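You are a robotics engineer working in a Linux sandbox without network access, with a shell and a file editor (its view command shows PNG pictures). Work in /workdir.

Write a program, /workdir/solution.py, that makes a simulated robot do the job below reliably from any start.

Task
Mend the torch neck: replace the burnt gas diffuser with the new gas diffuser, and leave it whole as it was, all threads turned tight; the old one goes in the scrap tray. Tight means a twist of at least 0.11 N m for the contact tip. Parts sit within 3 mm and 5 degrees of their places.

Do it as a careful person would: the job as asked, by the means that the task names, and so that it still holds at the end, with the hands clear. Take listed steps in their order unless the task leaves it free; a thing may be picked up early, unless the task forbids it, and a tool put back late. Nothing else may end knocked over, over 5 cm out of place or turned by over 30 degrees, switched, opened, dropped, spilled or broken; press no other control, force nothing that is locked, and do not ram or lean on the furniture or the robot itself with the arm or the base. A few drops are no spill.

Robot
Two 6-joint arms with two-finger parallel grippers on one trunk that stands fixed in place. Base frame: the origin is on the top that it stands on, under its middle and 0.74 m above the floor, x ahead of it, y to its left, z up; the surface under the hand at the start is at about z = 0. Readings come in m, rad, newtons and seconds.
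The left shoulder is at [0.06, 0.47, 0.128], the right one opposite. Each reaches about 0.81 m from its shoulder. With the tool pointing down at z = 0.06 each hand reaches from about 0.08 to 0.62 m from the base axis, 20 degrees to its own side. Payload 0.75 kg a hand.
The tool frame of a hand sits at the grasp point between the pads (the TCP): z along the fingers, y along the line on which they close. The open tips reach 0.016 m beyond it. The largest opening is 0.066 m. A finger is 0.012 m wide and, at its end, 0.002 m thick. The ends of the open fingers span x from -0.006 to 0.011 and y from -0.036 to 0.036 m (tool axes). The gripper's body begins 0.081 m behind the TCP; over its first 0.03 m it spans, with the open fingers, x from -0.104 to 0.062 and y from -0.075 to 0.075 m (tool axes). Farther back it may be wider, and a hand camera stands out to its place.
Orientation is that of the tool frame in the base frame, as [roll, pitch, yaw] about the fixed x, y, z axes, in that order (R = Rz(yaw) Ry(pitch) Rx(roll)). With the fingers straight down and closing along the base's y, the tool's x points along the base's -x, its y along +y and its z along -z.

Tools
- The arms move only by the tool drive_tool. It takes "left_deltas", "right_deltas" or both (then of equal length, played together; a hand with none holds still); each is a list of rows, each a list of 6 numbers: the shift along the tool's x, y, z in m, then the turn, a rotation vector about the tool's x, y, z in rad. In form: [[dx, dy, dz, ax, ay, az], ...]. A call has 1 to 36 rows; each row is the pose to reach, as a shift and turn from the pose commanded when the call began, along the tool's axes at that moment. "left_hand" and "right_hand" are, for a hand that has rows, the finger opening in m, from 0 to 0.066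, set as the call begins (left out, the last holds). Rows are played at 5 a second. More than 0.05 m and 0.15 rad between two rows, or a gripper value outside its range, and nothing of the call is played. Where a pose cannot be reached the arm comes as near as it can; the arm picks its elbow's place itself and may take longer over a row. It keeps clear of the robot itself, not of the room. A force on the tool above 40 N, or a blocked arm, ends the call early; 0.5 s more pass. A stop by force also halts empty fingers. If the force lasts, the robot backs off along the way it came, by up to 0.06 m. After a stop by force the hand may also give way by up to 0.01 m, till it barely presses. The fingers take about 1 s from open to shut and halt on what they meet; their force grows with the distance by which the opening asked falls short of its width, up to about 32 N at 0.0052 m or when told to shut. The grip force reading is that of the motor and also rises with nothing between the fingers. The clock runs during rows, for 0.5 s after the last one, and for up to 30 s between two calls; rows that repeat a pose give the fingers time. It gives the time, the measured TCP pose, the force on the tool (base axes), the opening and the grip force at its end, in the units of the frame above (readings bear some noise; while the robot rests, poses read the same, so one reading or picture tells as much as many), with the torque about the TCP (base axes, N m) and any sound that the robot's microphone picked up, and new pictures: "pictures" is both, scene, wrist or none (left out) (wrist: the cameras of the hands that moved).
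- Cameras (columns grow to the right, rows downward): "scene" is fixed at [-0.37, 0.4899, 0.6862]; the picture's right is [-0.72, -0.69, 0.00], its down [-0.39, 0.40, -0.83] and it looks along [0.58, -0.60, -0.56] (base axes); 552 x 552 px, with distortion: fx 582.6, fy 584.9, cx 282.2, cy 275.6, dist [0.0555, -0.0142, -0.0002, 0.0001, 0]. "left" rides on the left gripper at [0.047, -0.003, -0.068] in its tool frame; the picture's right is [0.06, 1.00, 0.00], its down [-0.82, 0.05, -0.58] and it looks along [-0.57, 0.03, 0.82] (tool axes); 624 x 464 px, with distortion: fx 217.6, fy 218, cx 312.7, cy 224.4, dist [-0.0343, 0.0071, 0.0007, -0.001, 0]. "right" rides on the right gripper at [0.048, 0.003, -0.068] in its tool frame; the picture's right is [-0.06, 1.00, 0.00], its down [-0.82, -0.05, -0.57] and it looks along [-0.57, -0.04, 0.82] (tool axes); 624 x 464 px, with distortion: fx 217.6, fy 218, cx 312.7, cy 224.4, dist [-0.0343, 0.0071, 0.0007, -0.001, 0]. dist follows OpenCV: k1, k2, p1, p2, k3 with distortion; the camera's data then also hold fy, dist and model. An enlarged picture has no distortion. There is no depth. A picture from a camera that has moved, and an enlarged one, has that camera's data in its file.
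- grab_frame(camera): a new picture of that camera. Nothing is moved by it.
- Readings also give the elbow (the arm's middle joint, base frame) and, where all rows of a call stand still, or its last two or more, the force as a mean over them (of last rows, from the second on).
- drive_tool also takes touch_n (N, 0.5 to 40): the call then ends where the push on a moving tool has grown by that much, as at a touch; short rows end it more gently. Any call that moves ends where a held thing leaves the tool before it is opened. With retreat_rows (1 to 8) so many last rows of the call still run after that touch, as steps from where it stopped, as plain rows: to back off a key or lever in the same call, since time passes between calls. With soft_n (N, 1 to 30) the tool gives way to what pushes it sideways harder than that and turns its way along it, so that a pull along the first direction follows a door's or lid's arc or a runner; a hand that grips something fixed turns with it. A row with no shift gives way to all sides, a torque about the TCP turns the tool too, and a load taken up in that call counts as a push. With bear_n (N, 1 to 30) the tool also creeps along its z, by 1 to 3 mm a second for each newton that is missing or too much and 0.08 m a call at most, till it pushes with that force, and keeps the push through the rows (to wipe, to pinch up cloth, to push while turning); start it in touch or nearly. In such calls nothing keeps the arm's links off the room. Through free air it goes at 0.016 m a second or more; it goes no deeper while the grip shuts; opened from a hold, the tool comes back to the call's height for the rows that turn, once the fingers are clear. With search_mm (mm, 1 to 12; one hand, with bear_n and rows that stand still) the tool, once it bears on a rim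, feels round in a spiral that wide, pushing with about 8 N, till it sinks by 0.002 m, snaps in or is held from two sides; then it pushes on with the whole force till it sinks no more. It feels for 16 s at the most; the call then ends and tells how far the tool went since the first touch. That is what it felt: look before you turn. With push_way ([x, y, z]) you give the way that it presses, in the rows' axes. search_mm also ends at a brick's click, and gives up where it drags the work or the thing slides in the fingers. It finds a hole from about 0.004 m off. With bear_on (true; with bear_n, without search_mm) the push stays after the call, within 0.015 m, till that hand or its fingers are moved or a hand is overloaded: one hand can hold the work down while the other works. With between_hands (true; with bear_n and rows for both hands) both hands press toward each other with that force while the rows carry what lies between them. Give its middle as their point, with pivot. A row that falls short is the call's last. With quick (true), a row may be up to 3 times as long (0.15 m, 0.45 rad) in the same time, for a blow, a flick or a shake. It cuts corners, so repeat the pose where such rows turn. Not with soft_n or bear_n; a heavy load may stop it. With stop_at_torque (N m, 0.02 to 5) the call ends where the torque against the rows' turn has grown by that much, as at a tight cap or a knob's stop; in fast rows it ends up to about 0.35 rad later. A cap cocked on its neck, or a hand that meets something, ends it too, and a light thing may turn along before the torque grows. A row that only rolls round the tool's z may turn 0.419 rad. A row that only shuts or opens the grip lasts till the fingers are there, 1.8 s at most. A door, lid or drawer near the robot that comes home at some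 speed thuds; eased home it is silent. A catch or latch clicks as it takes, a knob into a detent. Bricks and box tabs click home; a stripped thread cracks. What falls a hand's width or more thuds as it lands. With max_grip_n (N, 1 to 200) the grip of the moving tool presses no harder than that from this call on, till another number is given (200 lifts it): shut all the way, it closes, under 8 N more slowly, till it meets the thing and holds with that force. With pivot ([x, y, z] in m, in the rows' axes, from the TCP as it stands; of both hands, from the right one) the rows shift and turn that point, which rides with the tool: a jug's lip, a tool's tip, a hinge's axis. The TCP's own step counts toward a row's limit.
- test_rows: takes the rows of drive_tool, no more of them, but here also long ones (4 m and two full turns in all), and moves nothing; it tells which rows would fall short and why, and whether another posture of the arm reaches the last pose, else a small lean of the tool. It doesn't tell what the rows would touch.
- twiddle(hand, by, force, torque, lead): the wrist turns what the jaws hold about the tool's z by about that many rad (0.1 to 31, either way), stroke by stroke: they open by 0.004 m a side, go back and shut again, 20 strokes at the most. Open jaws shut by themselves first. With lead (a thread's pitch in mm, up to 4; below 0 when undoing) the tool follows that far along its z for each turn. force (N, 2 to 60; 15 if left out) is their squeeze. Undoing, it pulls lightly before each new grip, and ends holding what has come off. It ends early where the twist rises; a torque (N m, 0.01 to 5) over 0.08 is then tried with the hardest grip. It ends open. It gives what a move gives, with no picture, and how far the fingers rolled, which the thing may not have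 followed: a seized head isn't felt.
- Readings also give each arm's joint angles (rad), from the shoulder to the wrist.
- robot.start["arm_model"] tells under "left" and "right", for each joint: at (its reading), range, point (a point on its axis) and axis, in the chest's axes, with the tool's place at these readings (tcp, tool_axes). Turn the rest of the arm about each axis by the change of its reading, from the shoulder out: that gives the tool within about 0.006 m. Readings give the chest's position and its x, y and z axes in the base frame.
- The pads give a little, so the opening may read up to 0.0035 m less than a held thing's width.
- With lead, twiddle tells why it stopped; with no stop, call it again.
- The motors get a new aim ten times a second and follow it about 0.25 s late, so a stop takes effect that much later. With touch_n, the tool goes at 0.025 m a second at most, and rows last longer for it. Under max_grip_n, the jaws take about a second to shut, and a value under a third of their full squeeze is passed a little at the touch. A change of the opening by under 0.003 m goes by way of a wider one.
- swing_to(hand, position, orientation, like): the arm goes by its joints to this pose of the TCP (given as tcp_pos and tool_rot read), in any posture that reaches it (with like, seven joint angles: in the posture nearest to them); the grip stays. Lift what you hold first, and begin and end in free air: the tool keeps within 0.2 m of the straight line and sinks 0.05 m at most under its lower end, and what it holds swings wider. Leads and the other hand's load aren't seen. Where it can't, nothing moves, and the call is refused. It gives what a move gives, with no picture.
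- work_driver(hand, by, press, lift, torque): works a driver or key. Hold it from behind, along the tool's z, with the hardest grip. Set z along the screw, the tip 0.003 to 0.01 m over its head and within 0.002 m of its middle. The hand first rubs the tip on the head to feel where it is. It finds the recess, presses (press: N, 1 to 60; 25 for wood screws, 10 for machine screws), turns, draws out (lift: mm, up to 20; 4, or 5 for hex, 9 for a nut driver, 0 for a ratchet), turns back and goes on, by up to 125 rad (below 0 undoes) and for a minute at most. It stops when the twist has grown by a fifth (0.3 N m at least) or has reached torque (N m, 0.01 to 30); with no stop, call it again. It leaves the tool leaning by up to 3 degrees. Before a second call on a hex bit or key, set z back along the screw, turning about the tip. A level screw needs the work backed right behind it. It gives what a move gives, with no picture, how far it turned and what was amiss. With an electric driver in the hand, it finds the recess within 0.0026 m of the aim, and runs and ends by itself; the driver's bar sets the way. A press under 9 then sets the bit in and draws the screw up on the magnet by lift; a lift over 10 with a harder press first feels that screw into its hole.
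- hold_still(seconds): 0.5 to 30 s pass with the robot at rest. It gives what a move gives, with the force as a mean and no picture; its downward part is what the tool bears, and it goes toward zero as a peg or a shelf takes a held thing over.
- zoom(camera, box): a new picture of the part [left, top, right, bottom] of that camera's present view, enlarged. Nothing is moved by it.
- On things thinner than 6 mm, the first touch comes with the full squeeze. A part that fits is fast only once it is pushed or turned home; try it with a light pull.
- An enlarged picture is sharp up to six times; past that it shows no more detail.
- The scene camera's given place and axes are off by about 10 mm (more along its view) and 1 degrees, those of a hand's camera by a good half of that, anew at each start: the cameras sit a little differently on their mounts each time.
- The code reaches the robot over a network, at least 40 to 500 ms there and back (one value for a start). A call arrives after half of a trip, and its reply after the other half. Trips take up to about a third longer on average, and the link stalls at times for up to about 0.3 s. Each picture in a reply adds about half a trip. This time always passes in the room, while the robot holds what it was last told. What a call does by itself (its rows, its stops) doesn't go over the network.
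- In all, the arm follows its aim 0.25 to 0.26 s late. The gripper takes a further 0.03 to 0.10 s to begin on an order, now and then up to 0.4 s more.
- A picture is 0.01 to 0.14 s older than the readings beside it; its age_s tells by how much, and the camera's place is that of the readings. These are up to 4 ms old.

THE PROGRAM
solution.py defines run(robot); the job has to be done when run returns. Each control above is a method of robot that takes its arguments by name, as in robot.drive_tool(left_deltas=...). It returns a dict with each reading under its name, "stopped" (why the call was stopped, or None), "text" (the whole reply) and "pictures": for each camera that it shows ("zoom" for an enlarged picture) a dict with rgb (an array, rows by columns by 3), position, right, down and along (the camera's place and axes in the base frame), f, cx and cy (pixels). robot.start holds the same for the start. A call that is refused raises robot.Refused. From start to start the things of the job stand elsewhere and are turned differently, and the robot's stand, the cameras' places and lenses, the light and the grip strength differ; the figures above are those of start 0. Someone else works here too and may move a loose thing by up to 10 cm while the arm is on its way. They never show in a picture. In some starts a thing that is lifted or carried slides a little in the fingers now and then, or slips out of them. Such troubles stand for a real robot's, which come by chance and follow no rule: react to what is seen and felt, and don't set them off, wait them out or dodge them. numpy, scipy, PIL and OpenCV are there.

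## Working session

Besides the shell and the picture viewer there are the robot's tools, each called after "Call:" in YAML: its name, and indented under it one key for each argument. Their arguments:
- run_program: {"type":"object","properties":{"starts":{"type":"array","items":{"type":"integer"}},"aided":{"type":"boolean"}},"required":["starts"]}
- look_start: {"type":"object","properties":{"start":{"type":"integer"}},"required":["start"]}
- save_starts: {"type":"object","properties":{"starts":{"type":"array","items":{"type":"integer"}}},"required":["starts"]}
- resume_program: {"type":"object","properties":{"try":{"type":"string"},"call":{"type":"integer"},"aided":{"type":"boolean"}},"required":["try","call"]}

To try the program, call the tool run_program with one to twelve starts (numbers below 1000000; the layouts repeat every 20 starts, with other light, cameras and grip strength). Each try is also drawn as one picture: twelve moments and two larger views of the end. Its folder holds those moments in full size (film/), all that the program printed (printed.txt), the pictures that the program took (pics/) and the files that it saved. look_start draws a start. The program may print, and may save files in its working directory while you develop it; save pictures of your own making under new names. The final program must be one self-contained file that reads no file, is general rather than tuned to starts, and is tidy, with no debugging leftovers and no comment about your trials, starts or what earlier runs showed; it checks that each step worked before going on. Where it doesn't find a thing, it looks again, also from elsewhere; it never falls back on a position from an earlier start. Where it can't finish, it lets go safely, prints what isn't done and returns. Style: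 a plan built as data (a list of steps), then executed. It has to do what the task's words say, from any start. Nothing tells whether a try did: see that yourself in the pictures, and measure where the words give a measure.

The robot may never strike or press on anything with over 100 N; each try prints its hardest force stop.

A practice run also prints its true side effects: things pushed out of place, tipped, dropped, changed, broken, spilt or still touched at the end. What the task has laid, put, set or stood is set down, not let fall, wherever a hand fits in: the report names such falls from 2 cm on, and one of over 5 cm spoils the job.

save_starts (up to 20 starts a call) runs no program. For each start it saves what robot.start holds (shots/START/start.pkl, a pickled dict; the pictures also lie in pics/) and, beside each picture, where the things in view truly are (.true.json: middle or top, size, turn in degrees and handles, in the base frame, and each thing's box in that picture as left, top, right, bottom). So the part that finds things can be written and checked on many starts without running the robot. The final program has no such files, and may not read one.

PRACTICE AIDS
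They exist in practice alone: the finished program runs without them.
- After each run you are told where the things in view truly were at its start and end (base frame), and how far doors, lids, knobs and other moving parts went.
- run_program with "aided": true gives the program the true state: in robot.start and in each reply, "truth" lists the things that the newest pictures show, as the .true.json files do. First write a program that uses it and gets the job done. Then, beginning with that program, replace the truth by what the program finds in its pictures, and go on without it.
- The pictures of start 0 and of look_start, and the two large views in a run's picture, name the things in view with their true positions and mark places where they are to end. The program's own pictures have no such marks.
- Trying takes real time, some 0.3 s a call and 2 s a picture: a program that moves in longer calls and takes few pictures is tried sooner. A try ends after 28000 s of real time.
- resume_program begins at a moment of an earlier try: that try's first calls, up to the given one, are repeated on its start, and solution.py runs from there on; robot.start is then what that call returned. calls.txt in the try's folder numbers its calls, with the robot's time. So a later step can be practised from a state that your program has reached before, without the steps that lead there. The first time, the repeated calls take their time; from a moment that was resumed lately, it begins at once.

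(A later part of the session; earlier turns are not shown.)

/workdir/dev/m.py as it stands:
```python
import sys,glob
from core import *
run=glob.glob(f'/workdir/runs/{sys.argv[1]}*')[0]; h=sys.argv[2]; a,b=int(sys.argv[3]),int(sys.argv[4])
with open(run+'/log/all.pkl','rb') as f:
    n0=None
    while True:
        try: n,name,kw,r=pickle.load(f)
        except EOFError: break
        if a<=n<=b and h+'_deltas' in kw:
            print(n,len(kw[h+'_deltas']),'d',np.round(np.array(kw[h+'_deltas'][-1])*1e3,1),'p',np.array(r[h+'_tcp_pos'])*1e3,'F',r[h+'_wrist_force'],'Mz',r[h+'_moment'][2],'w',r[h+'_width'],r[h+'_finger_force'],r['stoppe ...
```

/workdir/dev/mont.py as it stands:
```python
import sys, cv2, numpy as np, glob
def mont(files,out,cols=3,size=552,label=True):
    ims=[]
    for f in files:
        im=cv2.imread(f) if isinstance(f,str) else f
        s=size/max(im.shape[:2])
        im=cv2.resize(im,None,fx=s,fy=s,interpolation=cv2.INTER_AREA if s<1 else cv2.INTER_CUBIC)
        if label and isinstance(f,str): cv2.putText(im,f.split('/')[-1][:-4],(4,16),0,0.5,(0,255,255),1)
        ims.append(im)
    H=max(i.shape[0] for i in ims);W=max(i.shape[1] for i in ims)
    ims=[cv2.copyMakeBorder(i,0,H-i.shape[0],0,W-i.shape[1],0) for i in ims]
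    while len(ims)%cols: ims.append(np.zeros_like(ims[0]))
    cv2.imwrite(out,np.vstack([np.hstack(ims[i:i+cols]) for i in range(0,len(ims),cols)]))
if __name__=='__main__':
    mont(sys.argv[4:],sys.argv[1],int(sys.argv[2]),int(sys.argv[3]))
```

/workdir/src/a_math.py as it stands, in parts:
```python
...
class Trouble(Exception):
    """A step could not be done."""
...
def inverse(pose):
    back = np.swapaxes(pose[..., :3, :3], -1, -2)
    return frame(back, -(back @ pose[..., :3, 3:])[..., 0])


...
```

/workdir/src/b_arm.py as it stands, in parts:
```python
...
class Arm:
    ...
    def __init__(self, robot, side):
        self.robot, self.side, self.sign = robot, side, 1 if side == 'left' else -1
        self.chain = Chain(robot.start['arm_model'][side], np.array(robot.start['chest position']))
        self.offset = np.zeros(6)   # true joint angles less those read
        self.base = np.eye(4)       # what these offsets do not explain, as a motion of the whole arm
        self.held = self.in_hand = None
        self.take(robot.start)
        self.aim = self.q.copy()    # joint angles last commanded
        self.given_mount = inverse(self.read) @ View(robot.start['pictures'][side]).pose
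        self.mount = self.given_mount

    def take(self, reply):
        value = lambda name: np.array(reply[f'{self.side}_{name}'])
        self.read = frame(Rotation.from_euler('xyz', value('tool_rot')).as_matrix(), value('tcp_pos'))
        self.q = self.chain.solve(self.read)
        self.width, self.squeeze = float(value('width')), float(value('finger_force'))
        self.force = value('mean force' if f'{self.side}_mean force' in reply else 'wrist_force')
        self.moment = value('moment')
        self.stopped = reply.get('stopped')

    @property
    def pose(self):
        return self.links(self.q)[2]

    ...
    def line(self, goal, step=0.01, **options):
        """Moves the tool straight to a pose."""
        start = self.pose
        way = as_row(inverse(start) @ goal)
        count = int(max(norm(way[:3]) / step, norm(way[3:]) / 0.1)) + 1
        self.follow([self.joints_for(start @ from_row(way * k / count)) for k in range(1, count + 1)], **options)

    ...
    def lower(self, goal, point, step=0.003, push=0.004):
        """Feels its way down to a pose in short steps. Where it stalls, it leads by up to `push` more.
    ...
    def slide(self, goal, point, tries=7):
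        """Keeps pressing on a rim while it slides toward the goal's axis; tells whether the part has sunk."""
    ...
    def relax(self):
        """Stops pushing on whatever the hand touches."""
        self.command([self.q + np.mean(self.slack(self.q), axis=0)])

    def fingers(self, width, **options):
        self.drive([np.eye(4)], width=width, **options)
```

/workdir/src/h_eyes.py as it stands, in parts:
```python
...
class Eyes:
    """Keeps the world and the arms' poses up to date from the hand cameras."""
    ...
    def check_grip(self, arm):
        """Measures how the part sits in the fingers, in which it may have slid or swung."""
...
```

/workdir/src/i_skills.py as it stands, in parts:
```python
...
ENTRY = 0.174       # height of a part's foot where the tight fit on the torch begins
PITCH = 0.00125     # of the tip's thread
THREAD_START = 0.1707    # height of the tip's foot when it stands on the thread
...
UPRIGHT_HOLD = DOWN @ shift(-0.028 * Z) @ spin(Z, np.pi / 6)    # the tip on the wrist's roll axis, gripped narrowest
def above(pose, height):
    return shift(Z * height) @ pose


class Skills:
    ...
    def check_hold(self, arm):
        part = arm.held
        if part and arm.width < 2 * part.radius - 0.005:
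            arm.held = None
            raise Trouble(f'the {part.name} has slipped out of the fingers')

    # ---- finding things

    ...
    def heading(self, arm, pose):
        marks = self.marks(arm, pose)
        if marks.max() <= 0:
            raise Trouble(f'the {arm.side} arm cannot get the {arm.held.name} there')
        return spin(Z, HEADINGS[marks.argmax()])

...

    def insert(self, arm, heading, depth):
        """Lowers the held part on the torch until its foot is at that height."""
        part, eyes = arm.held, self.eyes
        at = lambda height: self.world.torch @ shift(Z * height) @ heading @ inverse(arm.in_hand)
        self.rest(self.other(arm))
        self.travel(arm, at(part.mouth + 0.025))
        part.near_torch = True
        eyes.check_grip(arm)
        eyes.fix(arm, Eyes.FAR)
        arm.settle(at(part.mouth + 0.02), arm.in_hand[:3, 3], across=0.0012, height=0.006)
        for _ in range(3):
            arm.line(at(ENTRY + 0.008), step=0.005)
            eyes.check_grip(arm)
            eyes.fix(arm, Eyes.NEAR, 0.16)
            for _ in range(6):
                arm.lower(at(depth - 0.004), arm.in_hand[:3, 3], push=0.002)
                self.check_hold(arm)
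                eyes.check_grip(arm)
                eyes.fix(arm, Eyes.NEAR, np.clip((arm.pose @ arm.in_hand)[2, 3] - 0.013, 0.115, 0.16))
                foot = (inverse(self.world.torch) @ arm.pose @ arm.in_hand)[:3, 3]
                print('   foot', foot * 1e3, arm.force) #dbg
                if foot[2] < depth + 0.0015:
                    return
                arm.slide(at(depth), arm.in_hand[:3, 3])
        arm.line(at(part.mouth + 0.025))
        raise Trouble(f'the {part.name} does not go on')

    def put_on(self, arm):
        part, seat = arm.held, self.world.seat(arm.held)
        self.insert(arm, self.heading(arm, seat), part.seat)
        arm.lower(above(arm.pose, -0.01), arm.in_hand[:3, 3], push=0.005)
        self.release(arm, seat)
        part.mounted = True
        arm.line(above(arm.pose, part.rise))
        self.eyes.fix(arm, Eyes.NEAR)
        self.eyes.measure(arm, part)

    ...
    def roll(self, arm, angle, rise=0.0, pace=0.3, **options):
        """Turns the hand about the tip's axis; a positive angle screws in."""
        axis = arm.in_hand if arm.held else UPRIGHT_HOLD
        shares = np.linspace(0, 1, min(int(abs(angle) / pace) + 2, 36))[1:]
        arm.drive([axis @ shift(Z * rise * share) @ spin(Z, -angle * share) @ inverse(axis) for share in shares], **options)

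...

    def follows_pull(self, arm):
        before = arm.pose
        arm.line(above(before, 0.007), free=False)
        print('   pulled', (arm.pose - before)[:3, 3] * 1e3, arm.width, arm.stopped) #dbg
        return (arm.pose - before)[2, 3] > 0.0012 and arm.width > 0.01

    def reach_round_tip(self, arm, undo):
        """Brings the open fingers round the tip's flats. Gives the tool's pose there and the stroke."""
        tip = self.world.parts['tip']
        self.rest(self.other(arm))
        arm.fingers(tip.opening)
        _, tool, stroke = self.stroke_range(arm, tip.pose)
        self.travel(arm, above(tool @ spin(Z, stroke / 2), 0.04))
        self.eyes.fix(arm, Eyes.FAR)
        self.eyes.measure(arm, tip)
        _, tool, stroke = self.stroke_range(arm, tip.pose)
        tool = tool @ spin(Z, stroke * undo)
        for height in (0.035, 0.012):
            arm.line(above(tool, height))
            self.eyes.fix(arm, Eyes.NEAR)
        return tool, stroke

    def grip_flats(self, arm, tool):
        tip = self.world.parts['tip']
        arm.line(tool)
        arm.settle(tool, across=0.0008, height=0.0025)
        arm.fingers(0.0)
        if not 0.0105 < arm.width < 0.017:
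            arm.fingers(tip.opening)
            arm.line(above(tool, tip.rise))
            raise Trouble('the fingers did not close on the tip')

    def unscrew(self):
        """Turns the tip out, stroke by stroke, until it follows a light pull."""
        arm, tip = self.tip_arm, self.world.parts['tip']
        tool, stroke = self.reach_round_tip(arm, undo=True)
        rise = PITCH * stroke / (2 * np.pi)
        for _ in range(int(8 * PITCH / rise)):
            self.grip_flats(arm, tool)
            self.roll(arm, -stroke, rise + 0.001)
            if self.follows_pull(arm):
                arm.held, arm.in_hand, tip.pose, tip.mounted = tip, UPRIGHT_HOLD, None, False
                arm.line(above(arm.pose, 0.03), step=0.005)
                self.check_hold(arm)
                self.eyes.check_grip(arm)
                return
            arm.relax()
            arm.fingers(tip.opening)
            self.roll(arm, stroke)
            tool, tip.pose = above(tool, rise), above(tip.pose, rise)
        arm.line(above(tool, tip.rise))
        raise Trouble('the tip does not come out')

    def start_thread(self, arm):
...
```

```bash
cd /workdir; python - <<'EOF'
p='/workdir/src/b_arm.py'; s=open(p).read()
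s=s.replace('''        self.held = self.in_hand = None
''','''        self.held = self.in_hand = None
        self.sounds = ''
''')
s=s.replace('''        self.stopped = reply.get('stopped')
''','''        self.stopped = reply.get('stopped')
        self.sounds += str(reply.get('heard') or '')
        if reply.get('heard'): print('   heard', reply['heard']) #dbg
        if self.stopped and 'torque' not in self.stopped: print('   STOP', self.side, self.stopped[:90]) #dbg
''')
open(p,'w').write(s)
p='/workdir/src/i_skills.py'; s=open(p).read()
s=s.replace('''            arm.held = None
            raise Trouble(f'the {part.name} has slipped''','''            arm.held = None
            arm.fingers(part.opening)
            arm.line(above(arm.pose, 0.025))
            raise Trouble(f'the {part.name} has slipped''')
s=s.replace('''    def insert(self, arm, heading, depth):''','''    def foot_height(self, arm):
        """Measures how high the held part's foot is, and corrects the arm's pose by the torch below it."""
        self.check_hold(arm)
        self.eyes.check_grip(arm)
        self.eyes.fix(arm, Eyes.NEAR, np.clip((arm.pose @ arm.in_hand)[2, 3] - 0.013, 0.115, 0.16))
        print('   foot', (inverse(self.world.torch) @ arm.pose @ arm.in_hand)[:3, 3] * 1e3, arm.force) #dbg
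        return (arm.pose @ arm.in_hand)[2, 3]

    def insert(self, arm, heading, depth):''')
a=s.index("            arm.line(at(ENTRY + 0.008), step=0.005)"); b=s.index("                arm.slide(at(depth)")
s=s[:a]+'''            arm.line(at(ENTRY + 0.008), step=0.005)
            self.foot_height(arm)
            for _ in range(6):
                arm.lower(at(depth - 0.004), arm.in_hand[:3, 3], push=0.002)
                if self.foot_height(arm) < depth + 0.0015:
                    return
'''+s[b:]
s=s.replace('''        self.insert(arm, self.heading(arm, seat), part.seat)
        arm.lower(above(arm.pose, -0.01), arm.in_hand[:3, 3], push=0.005)
''','''        arm.sounds = ''
        self.insert(arm, self.heading(arm, seat), part.seat)
        for push in (0.005, 0.008, 0.011) if part.name == 'shroud' else (0.003,):
            if 'snap' not in arm.sounds:
                arm.lower(above(arm.pose, -0.01), arm.in_hand[:3, 3], push=push)
''')
a=s.index("    def follows_pull"); b=s.index("    def reach_round_tip")
s=s[:a]+'''    def follows_pull(self, arm):
        """Pulls lightly on the tip in the fingers; tells whether it comes out of its hole."""
        before = arm.pose
        arm.line(above(before, 0.007), free=False)
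        print('   pulled', (arm.pose - before)[:3, 3] * 1e3, arm.width, arm.force, arm.stopped) #dbg
        if (arm.pose - before)[2, 3] < 0.001:
            return False
        arm.line(above(before, 0.009), free=False)
        return self.foot_height(arm) > THREAD_START + 0.0017

'''+s[b:]
a=s.index("        for _ in range(int(8 * PITCH / rise)):"); b=s.index("        arm.line(above(tool, tip.rise))\n        raise Trouble('the tip does not come out')")
s=s[:a]+'''        for _ in range(int(8 * PITCH / rise)):
            self.grip_flats(arm, tool)
            self.roll(arm, -stroke, rise + 0.001)
            tool, pose = above(tool, rise), above(tip.pose, rise)
            if pose[2, 3] > THREAD_START + 0.3 * PITCH:
                arm.held, arm.in_hand, tip.pose, tip.mounted = tip, UPRIGHT_HOLD, None, False
                if self.follows_pull(arm):
                    arm.line(above(arm.pose, 0.03), step=0.005)
                    self.check_hold(arm)
                    self.eyes.check_grip(arm)
                    return
            arm.relax()
            arm.fingers(tip.opening)
            arm.held, tip.pose, tip.mounted = None, pose, True
            self.roll(arm, stroke)
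'''+s[b:]
open(p,'w').write(s)
EOF
cd dev; python -c "import core"
```

```text
(no output)
```

Call:
run_program:
  starts: [0,3,4,5]
  aided: true

```text
start 0: the program ran to its end; ended at 729 s after 340 calls; force stops 0; side effects: none; picture: runs/042_start0/film.png
truly, at the start (base frame, m): gas diffuser middle [0.087, 0.031, 0.012], turned 157.0 degrees; contact tip middle [0.19, -0.06, 0.187], turned -90.0 degrees; gas shroud middle [0.19, -0.06, 0.171], turned -90.0 degrees; scrap tray top [0.14, 0.156, 0.004], turned -63.0 degrees; leaflet middle [0.368, -0.056, 0.133], turned -95.0 degrees; scrap tray middle [0.14, 0.156, 0.015], turned -63.0 degrees; clipboard middle [0.47, -0.5, 0.009], turned -86.0 degrees; tip block middle [0.189, -0.285, 0.01], turned -92.0 degrees
truly, at the end (base frame, m): gas diffuser middle [0.19, -0.06, 0.162], turned -161.0 degrees; contact tip middle [0.19, -0.06, 0.187], turned 123.0 degrees; gas shroud middle [0.19, -0.06, 0.171], turned -88.0 degrees; burnt gas diffuser middle [0.145, 0.154, 0.016], turned -168.0 degrees; scrap tray top [0.14, 0.155, 0.004], turned -63.0 degrees; tip block middle [0.189, -0.285, 0.01], turned -92.0 degrees; clipboard middle [0.47, -0.5, 0.009], turned -86.0 degrees; scrap tray middle [0.14, 0.155, 0.015], turned -63.0 degrees; leaflet middle [0.368, -0.056, 0.133], turned -95.0 degrees
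p 0.68/144 x 0.1 0.2 0.4 -0.1 -0.2 0.2
   foot [ -0.546  -0.022 170.64 ] [ 2.8  7.4 14.1]
   turn 1.5707963267948966 0.08 None 0.0128
   pulled [-0.095  0.106  0.122] 0.0128 [ -4.1 -16.3 -25.7] None
  [231] fix r sup 0.70/684 x 0.3 -0.3 -0.3 -0.0 -0.6 -0.5
  [232] on torch tip r sup 0.83/121 x 0.0 -0.2 -0.3 -0.0 0.0 -0.3
  [234] fix r sup 0.71/336 x -0.8 -0.2 -0.1 0.2 0.0 -0.0
  [236] fix r sup 0.72/336 x 0.0 0.5 0.1 -0.0 0.0 0.0
   turn 4.1887902047863905 0.08 None 0.0128
   turned 4.18396926565797 tip at 0.16952528877073952
   turn 4.1887902047863905 0.08 None 0.0128
   turned 4.186193869015877 tip at 0.16869247196199594
   turn 4.1887902047863905 0.08 None 0.0128
   turned 4.173902849184431 tip at 0.16786210037395463
   turn 4.1887902047863905 0.08 None 0.0128
   turned 4.177824993266566 tip at 0.16703094850014058
   turn 4.1887902047863905 0.08 None 0.0128
   turned 4.176607968511919 tip at 0.1662000387457085
   turn 4.1887902047863905 0.08 stopped in row 26 (right hand): the torque grew by the amount asked; the commanded pose is now the measured one 0.0128
  [280] fix r sup 0.75/302 x -0.8 -0.9 -0.3 0.1 0.2 0.1
  [281] on torch tip r sup 0.83/102 x -0.2 0.1 -0.1 -0.0 -0.0 0.4
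   turned 3.027069416651572 tip at 0.16548288222109608
   turn 0.8 0.18 stopped in row 8 (right hand): the torque grew by the amount asked; the commanded pose is now the measured one 0.0128
  [288] fix r sup 0.71/301 x -0.7 -0.3 -0.0 0.1 0.2 -0.1
  [289] on torch tip r sup 0.90/101 x 0.2 -0.1 -0.2 0.0 0.0 2.1
   turned 0.146004129956248 tip at 0.16520575571937043
== 7 put the shroud on (call 290, cpu 19)
  [296] sight shroud l sup 0.95/129 x 3.0 3.1 2.6 -0.4 -0.5 -0.0
  [300] sight shroud l sup 0.85/136 x -0.3 -2.3 -0.0 0.4 -0.1 0.0
  [305] grip l sup 0.84/122 x -1.0 0.5 -0.0 0.3 0.6 0.0
  [307] grip l sup 0.90/123 x 0.7 -0.0 -0.4 0.1 0.3 -0.0
  [309] fix l sup 0.69/274 x 3.1 2.8 5.4 -0.9 0.7 -0.4
  [312] grip l sup 0.85/123 x 0.3 0.1 -0.0 0.1 0.4 -0.0
  [313] fix l sup 0.68/103 x -0.9 1.3 1.6 0.2 -0.1 -0.2
   foot [ -1.577   1.913 181.63 ] [ 0.7 -2.5  5.3]
   heard snap
  [332] grip l sup 0.82/124 x 0.8 -0.2 0.1 0.2 2.1 -0.0
  [333] fix l sup 0.90/30 x -2.1 0.5 1.0 -0.2 -0.2 0.2
   foot [ -0.238   0.049 131.89 ] [ 5.9 -6.7  8. ]
  [337] fix l sup 0.91/137 x 3.0 -1.6 -2.0 0.1 0.1 -0.1
  [338] on torch shroud l sup 0.91/137 x -0.0 -0.0 0.1 -0.0 -0.0 -0.0
== 8 see the burnt diffuser into the scrap tray (call 338, cpu 22)
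== 9 take the hands clear (call 338, cpu 22)
DONE 341 cpu 22

start 3: the program ran to its end; ended at 726 s after 340 calls; force stops 0; side effects: none; picture: runs/042_start3/film.png
truly, at the start (base frame, m): gas diffuser middle [0.195, -0.118, 0.012], turned -118.0 degrees; contact tip middle [0.24, -0.06, 0.187], turned -90.0 degrees; gas shroud middle [0.24, -0.06, 0.171], turned -90.0 degrees; scrap tray top [0.234, 0.196, 0.004], turned -97.0 degrees; leaflet middle [0.427, -0.129, 0.133], turned -89.0 degrees; scrap tray middle [0.234, 0.196, 0.015], turned -97.0 degrees; tip block middle [0.061, -0.279, 0.01], turned -114.0 degrees
truly, at the end (base frame, m): gas diffuser middle [0.24, -0.061, 0.162], turned 180.0 degrees; contact tip middle [0.24, -0.06, 0.187], turned 139.0 degrees; gas shroud middle [0.24, -0.06, 0.171], turned -145.0 degrees; burnt gas diffuser middle [0.231, 0.196, 0.016], turned -38.0 degrees; scrap tray top [0.236, 0.194, 0.004], turned -97.0 degrees; scrap tray middle [0.236, 0.194, 0.015], turned -97.0 degrees; tip block middle [0.061, -0.279, 0.01], turned -114.0 degrees; leaflet middle [0.427, -0.129, 0.133], turned -89.0 degrees; clipboard middle [0.52, -0.5, 0.009], turned -86.0 degrees
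 sup 0.55/144 x 0.3 -0.2 0.3 0.2 -0.1 -0.0
   foot [ -0.1     0.623 170.209] [ 0.9  3.8 11.3]
   turn 1.5707963267948966 0.08 None 0.0126
   pulled [0.124 0.21  0.294] 0.0126 [ -6.9 -17.8 -16.9] None
  [224] fix r sup 0.66/691 x 2.4 -0.6 -0.5 0.4 0.3 0.3
  [225] on torch tip r sup 0.79/121 x -0.1 -0.1 -0.6 0.0 0.0 0.5
  [227] fix r sup 0.70/336 x 1.0 -2.1 0.5 -0.0 -0.3 -0.1
  [229] fix r sup 0.69/341 x 0.0 -0.4 -0.3 -0.0 -0.0 -0.0
   turn 4.1887902047863905 0.08 None 0.0126
   turned 4.182338010216556 tip at 0.1692811090067953
   turn 4.1887902047863905 0.08 None 0.0128
   turned 4.17918557042967 tip at 0.16844968645475505
   turn 4.1887902047863905 0.08 None 0.0126
   turned 4.18990416668408 tip at 0.16761613150574367
   turn 4.1887902047863905 0.08 None 0.0126
   turned 4.1825570355972825 tip at 0.16678403822201981
   turn 4.1887902047863905 0.08 None 0.0126
   turned 4.1828877229730494 tip at 0.16595187915013285
   turn 4.1887902047863905 0.08 stopped in row 25 (right hand): the torque grew by the amount asked; the commanded pose is now the measured one 0.0128
  [276] fix r sup 0.71/315 x 1.4 -0.6 0.2 0.2 -0.2 0.1
  [277] on torch tip r sup 0.84/115 x -0.1 0.0 -0.0 0.0 -0.0 1.6
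   turned 2.8402390796117123 tip at 0.1653733969183867
   turn 0.8 0.18 stopped in row 5 (right hand): the torque grew by the amount asked; the commanded pose is now the measured one 0.0128
  [285] fix r sup 0.66/296 x 1.5 -1.5 -0.1 0.1 -0.1 -0.1
  [286] on torch tip r sup 0.87/115 x 0.1 0.0 0.2 -0.0 -0.0 1.9
   turned 0.07004489220274523 tip at 0.16551054545796035
== 7 put the shroud on (call 287, cpu 19)
  [293] sight shroud l sup 0.93/181 x 5.8 3.4 4.0 -0.9 -0.4 0.0
  [296] sight shroud l sup 0.86/186 x 0.6 2.7 -1.1 0.4 -0.1 0.0
  [306] grip l sup 0.79/141 x -0.4 0.7 -0.3 -0.3 0.5 -0.0
  [308] grip l sup 0.83/141 x 0.1 0.2 -0.4 -0.0 0.6 -0.0
  [310] fix l sup 0.67/446 x 0.2 0.6 6.1 0.3 0.6 -0.4
  [313] grip l sup 0.82/140 x -0.0 0.2 -0.5 0.1 0.3 -0.0
  [314] fix l sup 0.52/112 x 0.4 0.4 -1.1 -0.4 -0.1 0.3
   foot [  0.887  -2.042 179.737] [ 3.5 -6.8  1.5]
   heard snap
  [332] grip l sup 0.84/104 x 0.1 -0.2 0.3 -0.1 1.8 0.0
  [333] fix l sup 0.83/33 x 0.8 1.4 0.6 0.1 0.0 -0.0
   foot [ -0.073   0.611 132.468] [ 2.  -2.2 12.3]
  [337] fix l sup 0.89/176 x -0.4 -1.5 -1.1 0.4 -0.4 -0.3
  [338] on torch shroud l sup 0.90/159 x -0.0 -0.0 0.1 -0.0 -0.0 0.0
== 8 see the burnt diffuser into the scrap tray (call 338, cpu 22)
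== 9 take the hands clear (call 338, cpu 22)
DONE 341 cpu 22

start 4: the program ran to its end; ended at 946 s after 406 calls; force stops 0; side effects: none; picture: runs/042_start4/film.png
truly, at the start (base frame, m): gas diffuser middle [0.167, -0.071, 0.012], turned 136.0 degrees; gas shroud middle [0.19, 0.04, 0.171], turned -90.0 degrees; scrap tray top [0.074, 0.166, 0.004], turned -130.0 degrees; clipboard middle [0.47, -0.4, 0.009], turned -86.0 degrees; scrap tray middle [0.074, 0.166, 0.015], turned -130.0 degrees; leaflet middle [0.482, -0.041, 0.133], turned -93.0 degrees
truly, at the end (base frame, m): gas shroud middle [0.19, 0.04, 0.171], turned -91.0 degrees; burnt gas diffuser middle [0.072, 0.17, 0.016], turned -2.0 degrees; scrap tray top [0.074, 0.165, 0.004], turned -130.0 degrees; clipboard middle [0.47, -0.4, 0.009], turned -86.0 degrees; scrap tray middle [0.074, 0.165, 0.015], turned -130.0 degrees; tip block middle [0.068, -0.115, 0.01], turned -63.0 degrees
p at 0.16812690722417825
   turn 4.1887902047863905 0.08 None 0.0126
   turned 4.17754848738032 tip at 0.16729581035946245
   turn 4.1887902047863905 0.08 None 0.0126
   turned 4.182459174347379 tip at 0.16646373654461566
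   turn 4.1887902047863905 0.08 stopped in row 25 (left hand): the torque grew by the amount asked; the commanded pose is now the measured one 0.0126
  [277] fix l sup 0.73/286 x -1.3 -1.4 -0.1 0.2 0.6 -0.2
  [278] on torch tip l sup 0.82/114 x -0.0 0.0 0.1 0.0 -0.0 0.5
   turned 2.8089022256358653 tip at 0.16596166830922124
   turn 0.8 0.18 stopped in row 8 (left hand): the torque grew by the amount asked; the commanded pose is now the measured one 0.0129
  [287] fix l sup 0.74/316 x -1.4 -0.4 -0.3 0.5 0.1 0.1
  [288] on torch tip l sup 0.84/115 x 0.2 -0.1 -0.0 -0.0 0.0 3.2
   turned 0.14634025227901404 tip at 0.16590463720232548
== 7 put the shroud on (call 289, cpu 19)
  [295] sight shroud l sup 0.93/102 x -6.7 0.4 2.7 -0.1 -0.1 -0.0
  [298] sight shroud l sup 0.93/135 x 2.1 -1.3 0.1 0.5 0.1 -0.0
  [304] grip l sup 0.77/118 x 0.6 -1.3 5.7 -0.6 -0.0 -0.0
  [307] grip l sup 0.82/117 x 0.1 -0.3 -0.7 0.3 -0.3 -0.0
  [309] fix l sup 0.80/219 x 5.6 -3.4 5.2 0.3 -0.1 -0.1
  [313] grip l sup 0.83/117 x 0.3 -0.1 0.0 -0.0 0.1 -0.0
  [314] fix l sup 0.67/124 x -1.1 0.9 -0.5 0.1 -0.1 -0.3
   foot [ -0.989  -0.406 183.402] [0.2 0.8 5.8]
   heard snap
  [334] grip l sup 0.86/118 x 0.3 0.1 0.1 -0.1 1.0 0.0
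  [335] fix l sup 0.95/31 x -1.7 0.2 0.7 -0.0 -0.2 0.0
   foot [ -0.117   0.192 131.905] [ 0.7 -6.3 15. ]
  [339] fix l sup 0.97/120 x 2.6 -0.4 -1.1 -0.1 -0.1 0.1
  [340] on torch shroud l sup 0.97/120 x 0.0 0.1 0.1 -0.0 -0.0 0.0
== 8 see the burnt diffuser into the scrap tray (call 340, cpu 22)
  [345] sight burnt diffuser r sup 0.13/102 x 3.7 5.1 1.8 -0.7 0.1 0.0
  trouble: the burnt diffuser is not where it was
  [358] sight burnt diffuser r sup 0.00/0 x 0.0 0.0 0.0 0.0 0.0 0.0
  [369] sight burnt diffuser r sup 0.93/104 x 1.6 -15.2 8.3 0.2 0.3 -0.0
  [375] sight burnt diffuser l sup 0.89/101 x 9.3 -7.2 2.5 0.1 -0.7 0.0
  [379] sight burnt diffuser l sup 0.86/103 x 0.3 -1.0 0.3 0.1 -0.0 -0.0
  [383] grip l sup 0.70/88 x 0.9 -1.2 0.7 -0.1 0.0 0.0
  [385] tray l sup 0.99/57 x -5.9 -3.9 -1.5 -0.0 0.1 0.4
  [387] tray l sup 1.00/48 x -6.4 1.7 -2.8 -0.1 -0.0 0.2
  [389] grip l sup 0.69/89 x -0.0 0.5 -0.2 0.2 -0.0 0.0
  [403] sight burnt diffuser l sup 0.88/99 x -0.5 -0.9 0.6 -0.1 -0.0 -0.0
== 9 take the hands clear (call 404, cpu 25)
DONE 407 cpu 25

start 5: the program ran to its end; ended at 775 s after 381 calls; force stops 0; side effects: none; picture: runs/042_start5/film.png
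truly, at the start (base frame, m): gas diffuser middle [0.019, -0.242, 0.012], turned -170.0 degrees; gas shroud middle [0.09, -0.06, 0.171], turned -90.0 degrees; scrap tray top [0.052, 0.17, 0.004], turned -98.0 degrees; tip block middle [0.064, -0.341, 0.01], turned -96.0 degrees; clipboard middle [0.37, -0.5, 0.009], turned -86.0 degrees
truly, at the end (base frame, m): gas diffuser middle [0.09, -0.061, 0.162], turned 144.0 degrees; contact tip middle [0.09, -0.06, 0.187], turned 140.0 degrees; gas shroud middle [0.09, -0.06, 0.171], turned -90.0 degrees; burnt gas diffuser middle [0.064, 0.168, 0.016], turned -9.0 degrees; scrap tray top [0.052, 0.167, 0.004], turned -98.0 degrees; tip block middle [0.064, -0.341, 0.01], turned -96.0 degrees; clipboard middle [0.37, -0.5, 0.009], turned -86.0 degrees; scrap tray middle [0.052, 0.167, 0.015], turned -98.0 degrees; leaflet middle [0.326, 0.033, 0.133], turned -104.0 degrees
 is now the
  trouble: the tip has slipped out of the fingers
  [262] fix r sup 0.55/621 x -2.2 -0.8 -3.5 -0.5 -0.0 -0.2
  [263] on torch tip r sup 0.82/121 x -0.1 0.7 5.4 -0.1 -0.1 -18.3
  [267] fix r sup 0.59/712 x 0.7 -0.2 2.5 0.6 -0.3 0.3
  [268] on torch tip r sup 0.81/117 x -0.3 0.7 -0.1 -0.0 -0.1 0.0
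  [270] fix r sup 0.69/320 x -1.1 -1.5 0.4 -1.0 0.2 0.0
  [272] fix r sup 0.70/318 x -0.1 0.5 0.3 0.0 -0.1 -0.0
   turn 4.1887902047863905 0.08 None 0.0127
   turned 4.1775590715447155 tip at 0.17048153663853724
   turn 4.1887902047863905 0.08 None 0.0127
   turned 4.1877513983839965 tip at 0.16964840996917122
   turn 4.1887902047863905 0.08 None 0.0127
   turned 4.175947002373149 tip at 0.16881763170977437
   turn 4.1887902047863905 0.08 None 0.0127
   turned 4.182610578809067 tip at 0.16798552777396697
   turn 4.1887902047863905 0.08 None 0.0127
   turned 4.180080927957308 tip at 0.16715392709620627
   turn 4.1887902047863905 0.08 stopped in row 26 (right hand): the torque grew by the amount asked; the commanded pose is now the measured one 0.0127
  [319] fix r sup 0.68/331 x -0.5 -1.2 -0.4 -1.0 -0.5 -0.1
  [320] on torch tip r sup 0.83/117 x 0.2 -0.1 -0.3 -0.0 0.0 0.7
   turned 2.985618833187238 tip at 0.16629514301331305
   turn 0.8 0.18 stopped in row 6 (right hand): the torque grew by the amount asked; the commanded pose is now the measured one 0.0127
  [327] fix r sup 0.71/294 x -0.9 -0.9 -0.2 -1.0 -0.3 -0.0
  [328] on torch tip r sup 0.88/117 x -0.1 0.0 -0.0 -0.0 0.1 1.2
   turned 0.09289017822980572 tip at 0.1662657955734779
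== 7 put the shroud on (call 329, cpu 28)
  [334] sight shroud l sup 0.93/127 x 2.0 2.5 -9.2 -0.8 -0.2 -0.0
  [338] sight shroud l sup 0.87/168 x -0.6 -1.5 0.9 0.4 -0.2 0.0
  [343] grip l sup 0.78/137 x -0.0 1.7 1.3 -0.2 -0.0 -0.0
  [346] grip l sup 0.88/101 x 0.2 0.1 -0.2 -0.3 -0.0 -0.0
  [348] fix l sup 0.68/409 x -1.9 -0.3 -2.4 -0.6 0.1 -0.5
  [352] grip l sup 0.88/134 x 0.0 0.2 -0.1 0.0 0.0 0.0
  [353] fix l sup 0.64/99 x -1.8 -0.1 -1.7 0.2 0.5 -0.1
   foot [ -0.864   0.288 178.676] [ 0.4 -9.3  5.8]
   heard snap
  [371] grip l sup 0.86/135 x -0.4 -0.1 -0.2 0.1 0.2 0.0
  [372] fix l sup 0.91/32 x 0.7 -0.7 0.2 0.0 0.0 -0.0
   foot [ -0.066  -0.252 131.565] [ 0.3 -4.  12.6]
  [376] fix l sup 0.91/140 x 1.1 1.1 -0.5 -0.1 -0.6 0.0
  [377] on torch shroud l sup 0.90/140 x 0.0 -0.1 0.1 -0.1 0.0 -0.0
== 8 see the burnt diffuser into the scrap tray (call 377, cpu 31)
== 9 take the hands clear (call 377, cpu 31)
DONE 382 cpu 32
```

```bash
cd /workdir; grep -n -E "trouble|STOP|heard|==|foot|pulled" runs/042_start5/printed.txt | cut -c1-150; echo; grep -E "grip" runs/042_start*/printed.txt | awk '{ if ($10>2.5 || $10<-2.5 || $12>5 || $12<-5 || $6+0<0.6) print }' | cut -c1-120
```

```text
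1:== 0 look the table over (call 0, cpu 0)
9:== 1 take the shroud off and stand it aside (call 21, cpu 5)
12:   heard pop
17:== 2 get the new diffuser within reach (call 53, cpu 7)
24:  trouble: the new diffuser does not stand
26:== 3 unscrew the contact tip (call 85, cpu 10)
31:   pulled [ 0.146 -0.861  5.953] 0.0127 [-0.5 -4.3 -8.1] None
34:   foot [  0.702  -1.044 180.191] [ 0.5 -1.5 -7.5]
36:== 4 take the burnt diffuser off (call 146, cpu 13)
44:== 5 put the new diffuser on (call 182, cpu 15)
52:   foot [ -0.359  -2.829 181.106] [  3.1 -25.1   6.9]
55:   foot [  0.193  -0.792 150.026] [ 0.2 -8.5 11.4]
58:== 6 screw the contact tip in tight (call 228, cpu 19)
63:   foot [  0.132   1.266 181.289] [ 2.2 18.9  5.4]
66:   foot [ -0.154   0.8   171.364] [ 0.7 12.7 16.7]
68:   pulled [ 0.422 -1.021  4.045] 0.0127 [  1.8  -5.9 -18.4] None
71:   foot [  0.257   0.324 172.973] [  0.7 -15.1 -24.5]
72:  trouble: the thread has not caught
73:   STOP right stopped in row 8 (right hand): the held thing left the tool; the commanded pose is now the
74:  trouble: the tip has slipped out of the fingers
99:== 7 put the shroud on (call 329, cpu 28)
107:   foot [ -0.864   0.288 178.676] [ 0.4 -9.3  5.8]
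108:   heard snap
111:   foot [ -0.066  -0.252 131.565] [ 0.3 -4.  12.6]
114:== 8 see the burnt diffuser into the scrap tray (call 377, cpu 31)
115:== 9 take the hands clear (call 377, cpu 31)

runs/042_start0/printed.txt:  [137] grip l sup 0.79/91 x -1.1 -0.7 -3.2 -0.1 -0.1 -0.0
runs/042_start3/printed.txt:  [35] grip l sup 0.84/123 x 1.7 0.9 2.7 0.1 -0.7 0.0
runs/042_start3/printed.txt:  [169] grip l sup 0.84/94 x 1.3 0.6 -4.7 -0.0 -0.6 0.0
runs/042_start4/printed.txt:  [304] grip l sup 0.77/118 x 0.6 -1.3 5.7 -0.6 -0.0 -0.0
runs/042_start5/printed.txt:  [162] grip l sup 0.75/88 x 0.2 0.9 3.6 0.0 -0.8 -0.0
runs/042_start5/printed.txt:  [250] grip r sup 0.88/94 x 1.1 1.1 -4.4 0.1 -0.4 0.1
```

```bash
cd /workdir; grep -E "sight|trouble" runs/042_start4/printed.txt | cut -c1-150; cd dev; python m.py 042_start5 right 225 260 | cut -c1-220
```

```text
  [17] sight new diffuser l sup 0.91/104 x -3.6 5.5 -2.6 -0.2 0.4 -0.0
  [45] sight shroud l sup 0.93/116 x -1.6 -0.1 -0.7 0.3 -0.2 0.0
  [141] sight burnt diffuser r sup 0.25/99 x 5.4 -0.7 -6.2 0.2 0.0 -0.0
  trouble: the burnt diffuser does not stand
  [146] sight burnt diffuser r sup 0.22/8 x 0.4 0.4 0.3 -0.0 0.0 -0.0
  [147] sight burnt diffuser r sup 0.30/102 x 10.4 0.8 13.6 -0.2 0.3 0.0
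  [148] sight burnt diffuser r sup 0.00/0 x 0.0 0.0 0.0 0.0 0.0 0.0
  [154] sight burnt diffuser l sup 0.00/9 x 0.0 0.0 0.0 0.0 0.0 0.0
  [155] sight burnt diffuser l sup 0.46/35 x 1.6 2.2 -0.8 0.1 0.0 -0.0
  [161] sight new diffuser r sup 0.96/104 x -5.0 0.4 -8.0 -0.1 0.6 -0.0
  [164] sight new diffuser r sup 0.94/102 x -1.5 -0.4 -0.7 -0.0 0.2 -0.0
  [295] sight shroud l sup 0.93/102 x -6.7 0.4 2.7 -0.1 -0.1 -0.0
  [298] sight shroud l sup 0.93/135 x 2.1 -1.3 0.1 0.5 0.1 -0.0
  [345] sight burnt diffuser r sup 0.13/102 x 3.7 5.1 1.8 -0.7 0.1 0.0
  trouble: the burnt diffuser is not where it was
  [358] sight burnt diffuser r sup 0.00/0 x 0.0 0.0 0.0 0.0 0.0 0.0
  [369] sight burnt diffuser r sup 0.93/104 x 1.6 -15.2 8.3 0.2 0.3 -0.0
  [375] sight burnt diffuser l sup 0.89/101 x 9.3 -7.2 2.5 0.1 -0.7 0.0
  [379] sight burnt diffuser l sup 0.86/103 x 0.3 -1.0 0.3 0.1 -0.0 -0.0
  [403] sight burnt diffuser l sup 0.88/99 x -0.5 -0.9 0.6 -0.1 -0.0 -0.0
231 36 d [  -38.6   224.2  -107.9   -41.9   -34.1 -2364.4] p [ 185.6 -188.2  244.3] F [-2.9, -11.2, -8.4] Mz -0.05 w 0.0127 30.4  
232 20 d [-155.9  -76.4   22.5    6.5  -16.7 -943.5] p [ 83.4 -48.2 224.1] F [0.2, -16.2, -8.3] Mz -0.01 w 0.0127 29.7  
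236 5 d [-3.3  4.3  4.1 23.9 20.5  0.1] p [ 82.2 -48.4 208.4] F [2.2, 18.9, 5.4] Mz 0.04 w 0.0127 30.2  
239 2 d [-0.6  1.8  3.1 18.6  4.3  5.1] p [ 82.6 -50.3 205.1] F [0.7, 18.5, 6.1] Mz -0.05 w 0.0127 29.6  
240 2 d [-0.5 -0.3  3.   4.1  1.9  0.9] p [ 82.6 -50.3 202.5] F [1.6, 18.2, 4.5] Mz 0.02 w 0.0127 30.0  
241 2 d [  0.1  -1.4  17.7 -33.9 -19.9   1.9] p [ 82.4 -50.1 200.7] F [1.3, 0.0, 4.8] Mz 0.03 w 0.0127 29.8  
242 2 d [-0.2 -0.   3.  -2.7 -2.3 -8.7] p [ 81.8 -49.1 198.4] F [0.7, 10.1, 16.2] Mz -0.05 w 0.0127 30.1  
243 2 d [ 0.8  0.2 -1.7  6.4  4.4 -3.1] p [ 81.8 -49.2 198.4] F [-0.7, 11.8, 15.9] Mz -0.06 w 0.0127 29.9  
244 2 d [-0.2  0.1  0.7  2.   2.7  2.9] p [ 81.8 -49.2 198.4] F [0.7, 12.7, 16.7] Mz -0.03 w 0.0127 30.1  
247 35 d [  -1.2   -1.4    0.3  -24.8   36.8 1570.2] p [ 81.8 -47.7 197.9] F [1.5, 2.4, 6.9] Mz 0.06 w 0.0127 30.2  
248 2 d [ -1.3  -1.9 -23.9  24.  -44.2  -2.3] p [ 82.2 -48.8 201.9] F [1.8, -5.9, -18.4] Mz -0.06 w 0.0127 30.0  
249 2 d [-0.6 -0.1  2.3 -7.4  7.3 -9.4] p [ 82.2 -48.6 202.6] F [0.7, -15.1, -24.5] Mz -0.01 w 0.0127 29.9  
252 4 d [  1.    0.1 -12.3  -8.7  15.8  -1.9] p [ 82.8 -49.5 217.1] F [1.6, -11.2, -13.7] Mz -0.02 w 0.0092 29.9  
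253 25 d [   -1.3    -0.6     2.7    13.7   -37.7 -1559.2] p [ 85.2 -55.9 237.9] F [0.0, 2.3, 3.8] Mz 0.02 w 0.0 23.5 stopped in row 8 (right hand): the held thing left the tool; the commanded pose is now the measured on
254 1 d [0. 0. 0. 0. 0. 0.] p [ 85.2 -55.9 237.8] F [0.0, 4.1, 4.5] Mz -0.03 w 0.0319 0.0  
255 4 d [ -1.1  -2.4 -21.8  -6.1   4.5  -2. ] p [ 85.1 -56.8 260.4] F [0.1, -16.7, -9.6] Mz 0.04 w 0.0319 0.1  
256 36 d [ 274.2   99.3   16.2   26.7   14.7 1479.4] p [ 242.4 -299.6  235.2] F [7.7, 9.1, 6.7] Mz 0.05 w 0.0319 0.1  
257 20 d [108.8 -43.1 100.3  17.1   9.3 699.7] p [ 224.8 -409.9  130. ] F [8.7, 4.4, 3.6] Mz 0.06 w 0.0319 0.0  
258 1 d [0. 0. 0. 0. 0. 0.] p [ 224.9 -410.3  129.9] F [6.6, 3.8, 0.7] Mz -0.03 w 0.0499 0.1  
259 36 d [ -26.8  296.9 -108.5 -257.6 -313.9 -980.1] p [ 154.8 -126.3  240.5] F [-1.6, -10.2, -6.3] Mz 0.06 w 0.0499 0.0  
260 11 d [ -53.3   90.4   11.8  -90.8  -69.8 -181.5] p [ 82.2 -51.2 254.7] F [1.1, -12.9, -5.1] Mz 0.04 w 0.0499 0.0  
```

```bash
cd /workdir; sed -n 17,26p runs/042_start5/printed.txt; cd dev; python - <<'EOF'
import glob,cv2
from mont import mont
fs=[]
for run,calls in (('042_start4',(141,147,155,345,369,375)),('042_start5',range(74,85))):
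    for c in calls: fs+=glob.glob(f'/workdir/runs/{run}/ov/{c:03d}_*.jpg')
print(fs)
mont([cv2.imread(f) for f in fs],'a.png',3,420)
EOF
```

```text
== 2 get the new diffuser within reach (call 53, cpu 7)
  [58] sight new diffuser r sup 0.85/105 x 1.2 -10.0 4.7 -1.5 0.4 0.0
  [61] sight new diffuser r sup 0.83/103 x 0.8 -0.9 -0.4 -0.1 -0.3 -0.0
  [66] grip r sup 0.85/91 x -0.4 0.7 0.8 0.5 0.2 -0.0
  [69] grip r sup 0.87/83 x -0.7 0.5 -0.1 0.0 0.1 -0.0
   foreign 0 86
  [78] sight new diffuser r sup 0.43/96 x 1.6 0.2 -10.8 -0.1 -0.2 0.0
  trouble: the new diffuser does not stand
  [85] sight new diffuser l sup 0.94/66 x 2.9 0.2 1.6 1.4 1.0 0.0
== 3 unscrew the contact tip (call 85, cpu 10)
['/workdir/runs/042_start4/ov/141_26.jpg', '/workdir/runs/042_start4/ov/147_28.jpg', '/workdir/runs/042_start4/ov/155_31.jpg', '/workdir/runs/042_start4/ov/345_68.jpg', '/workdir/runs/042_start4/ov/369_70.jpg', '/workdir/runs/042_start4/ov/375_71.jpg', '/workdir/runs/042_start5/ov/078_17.jpg']
```

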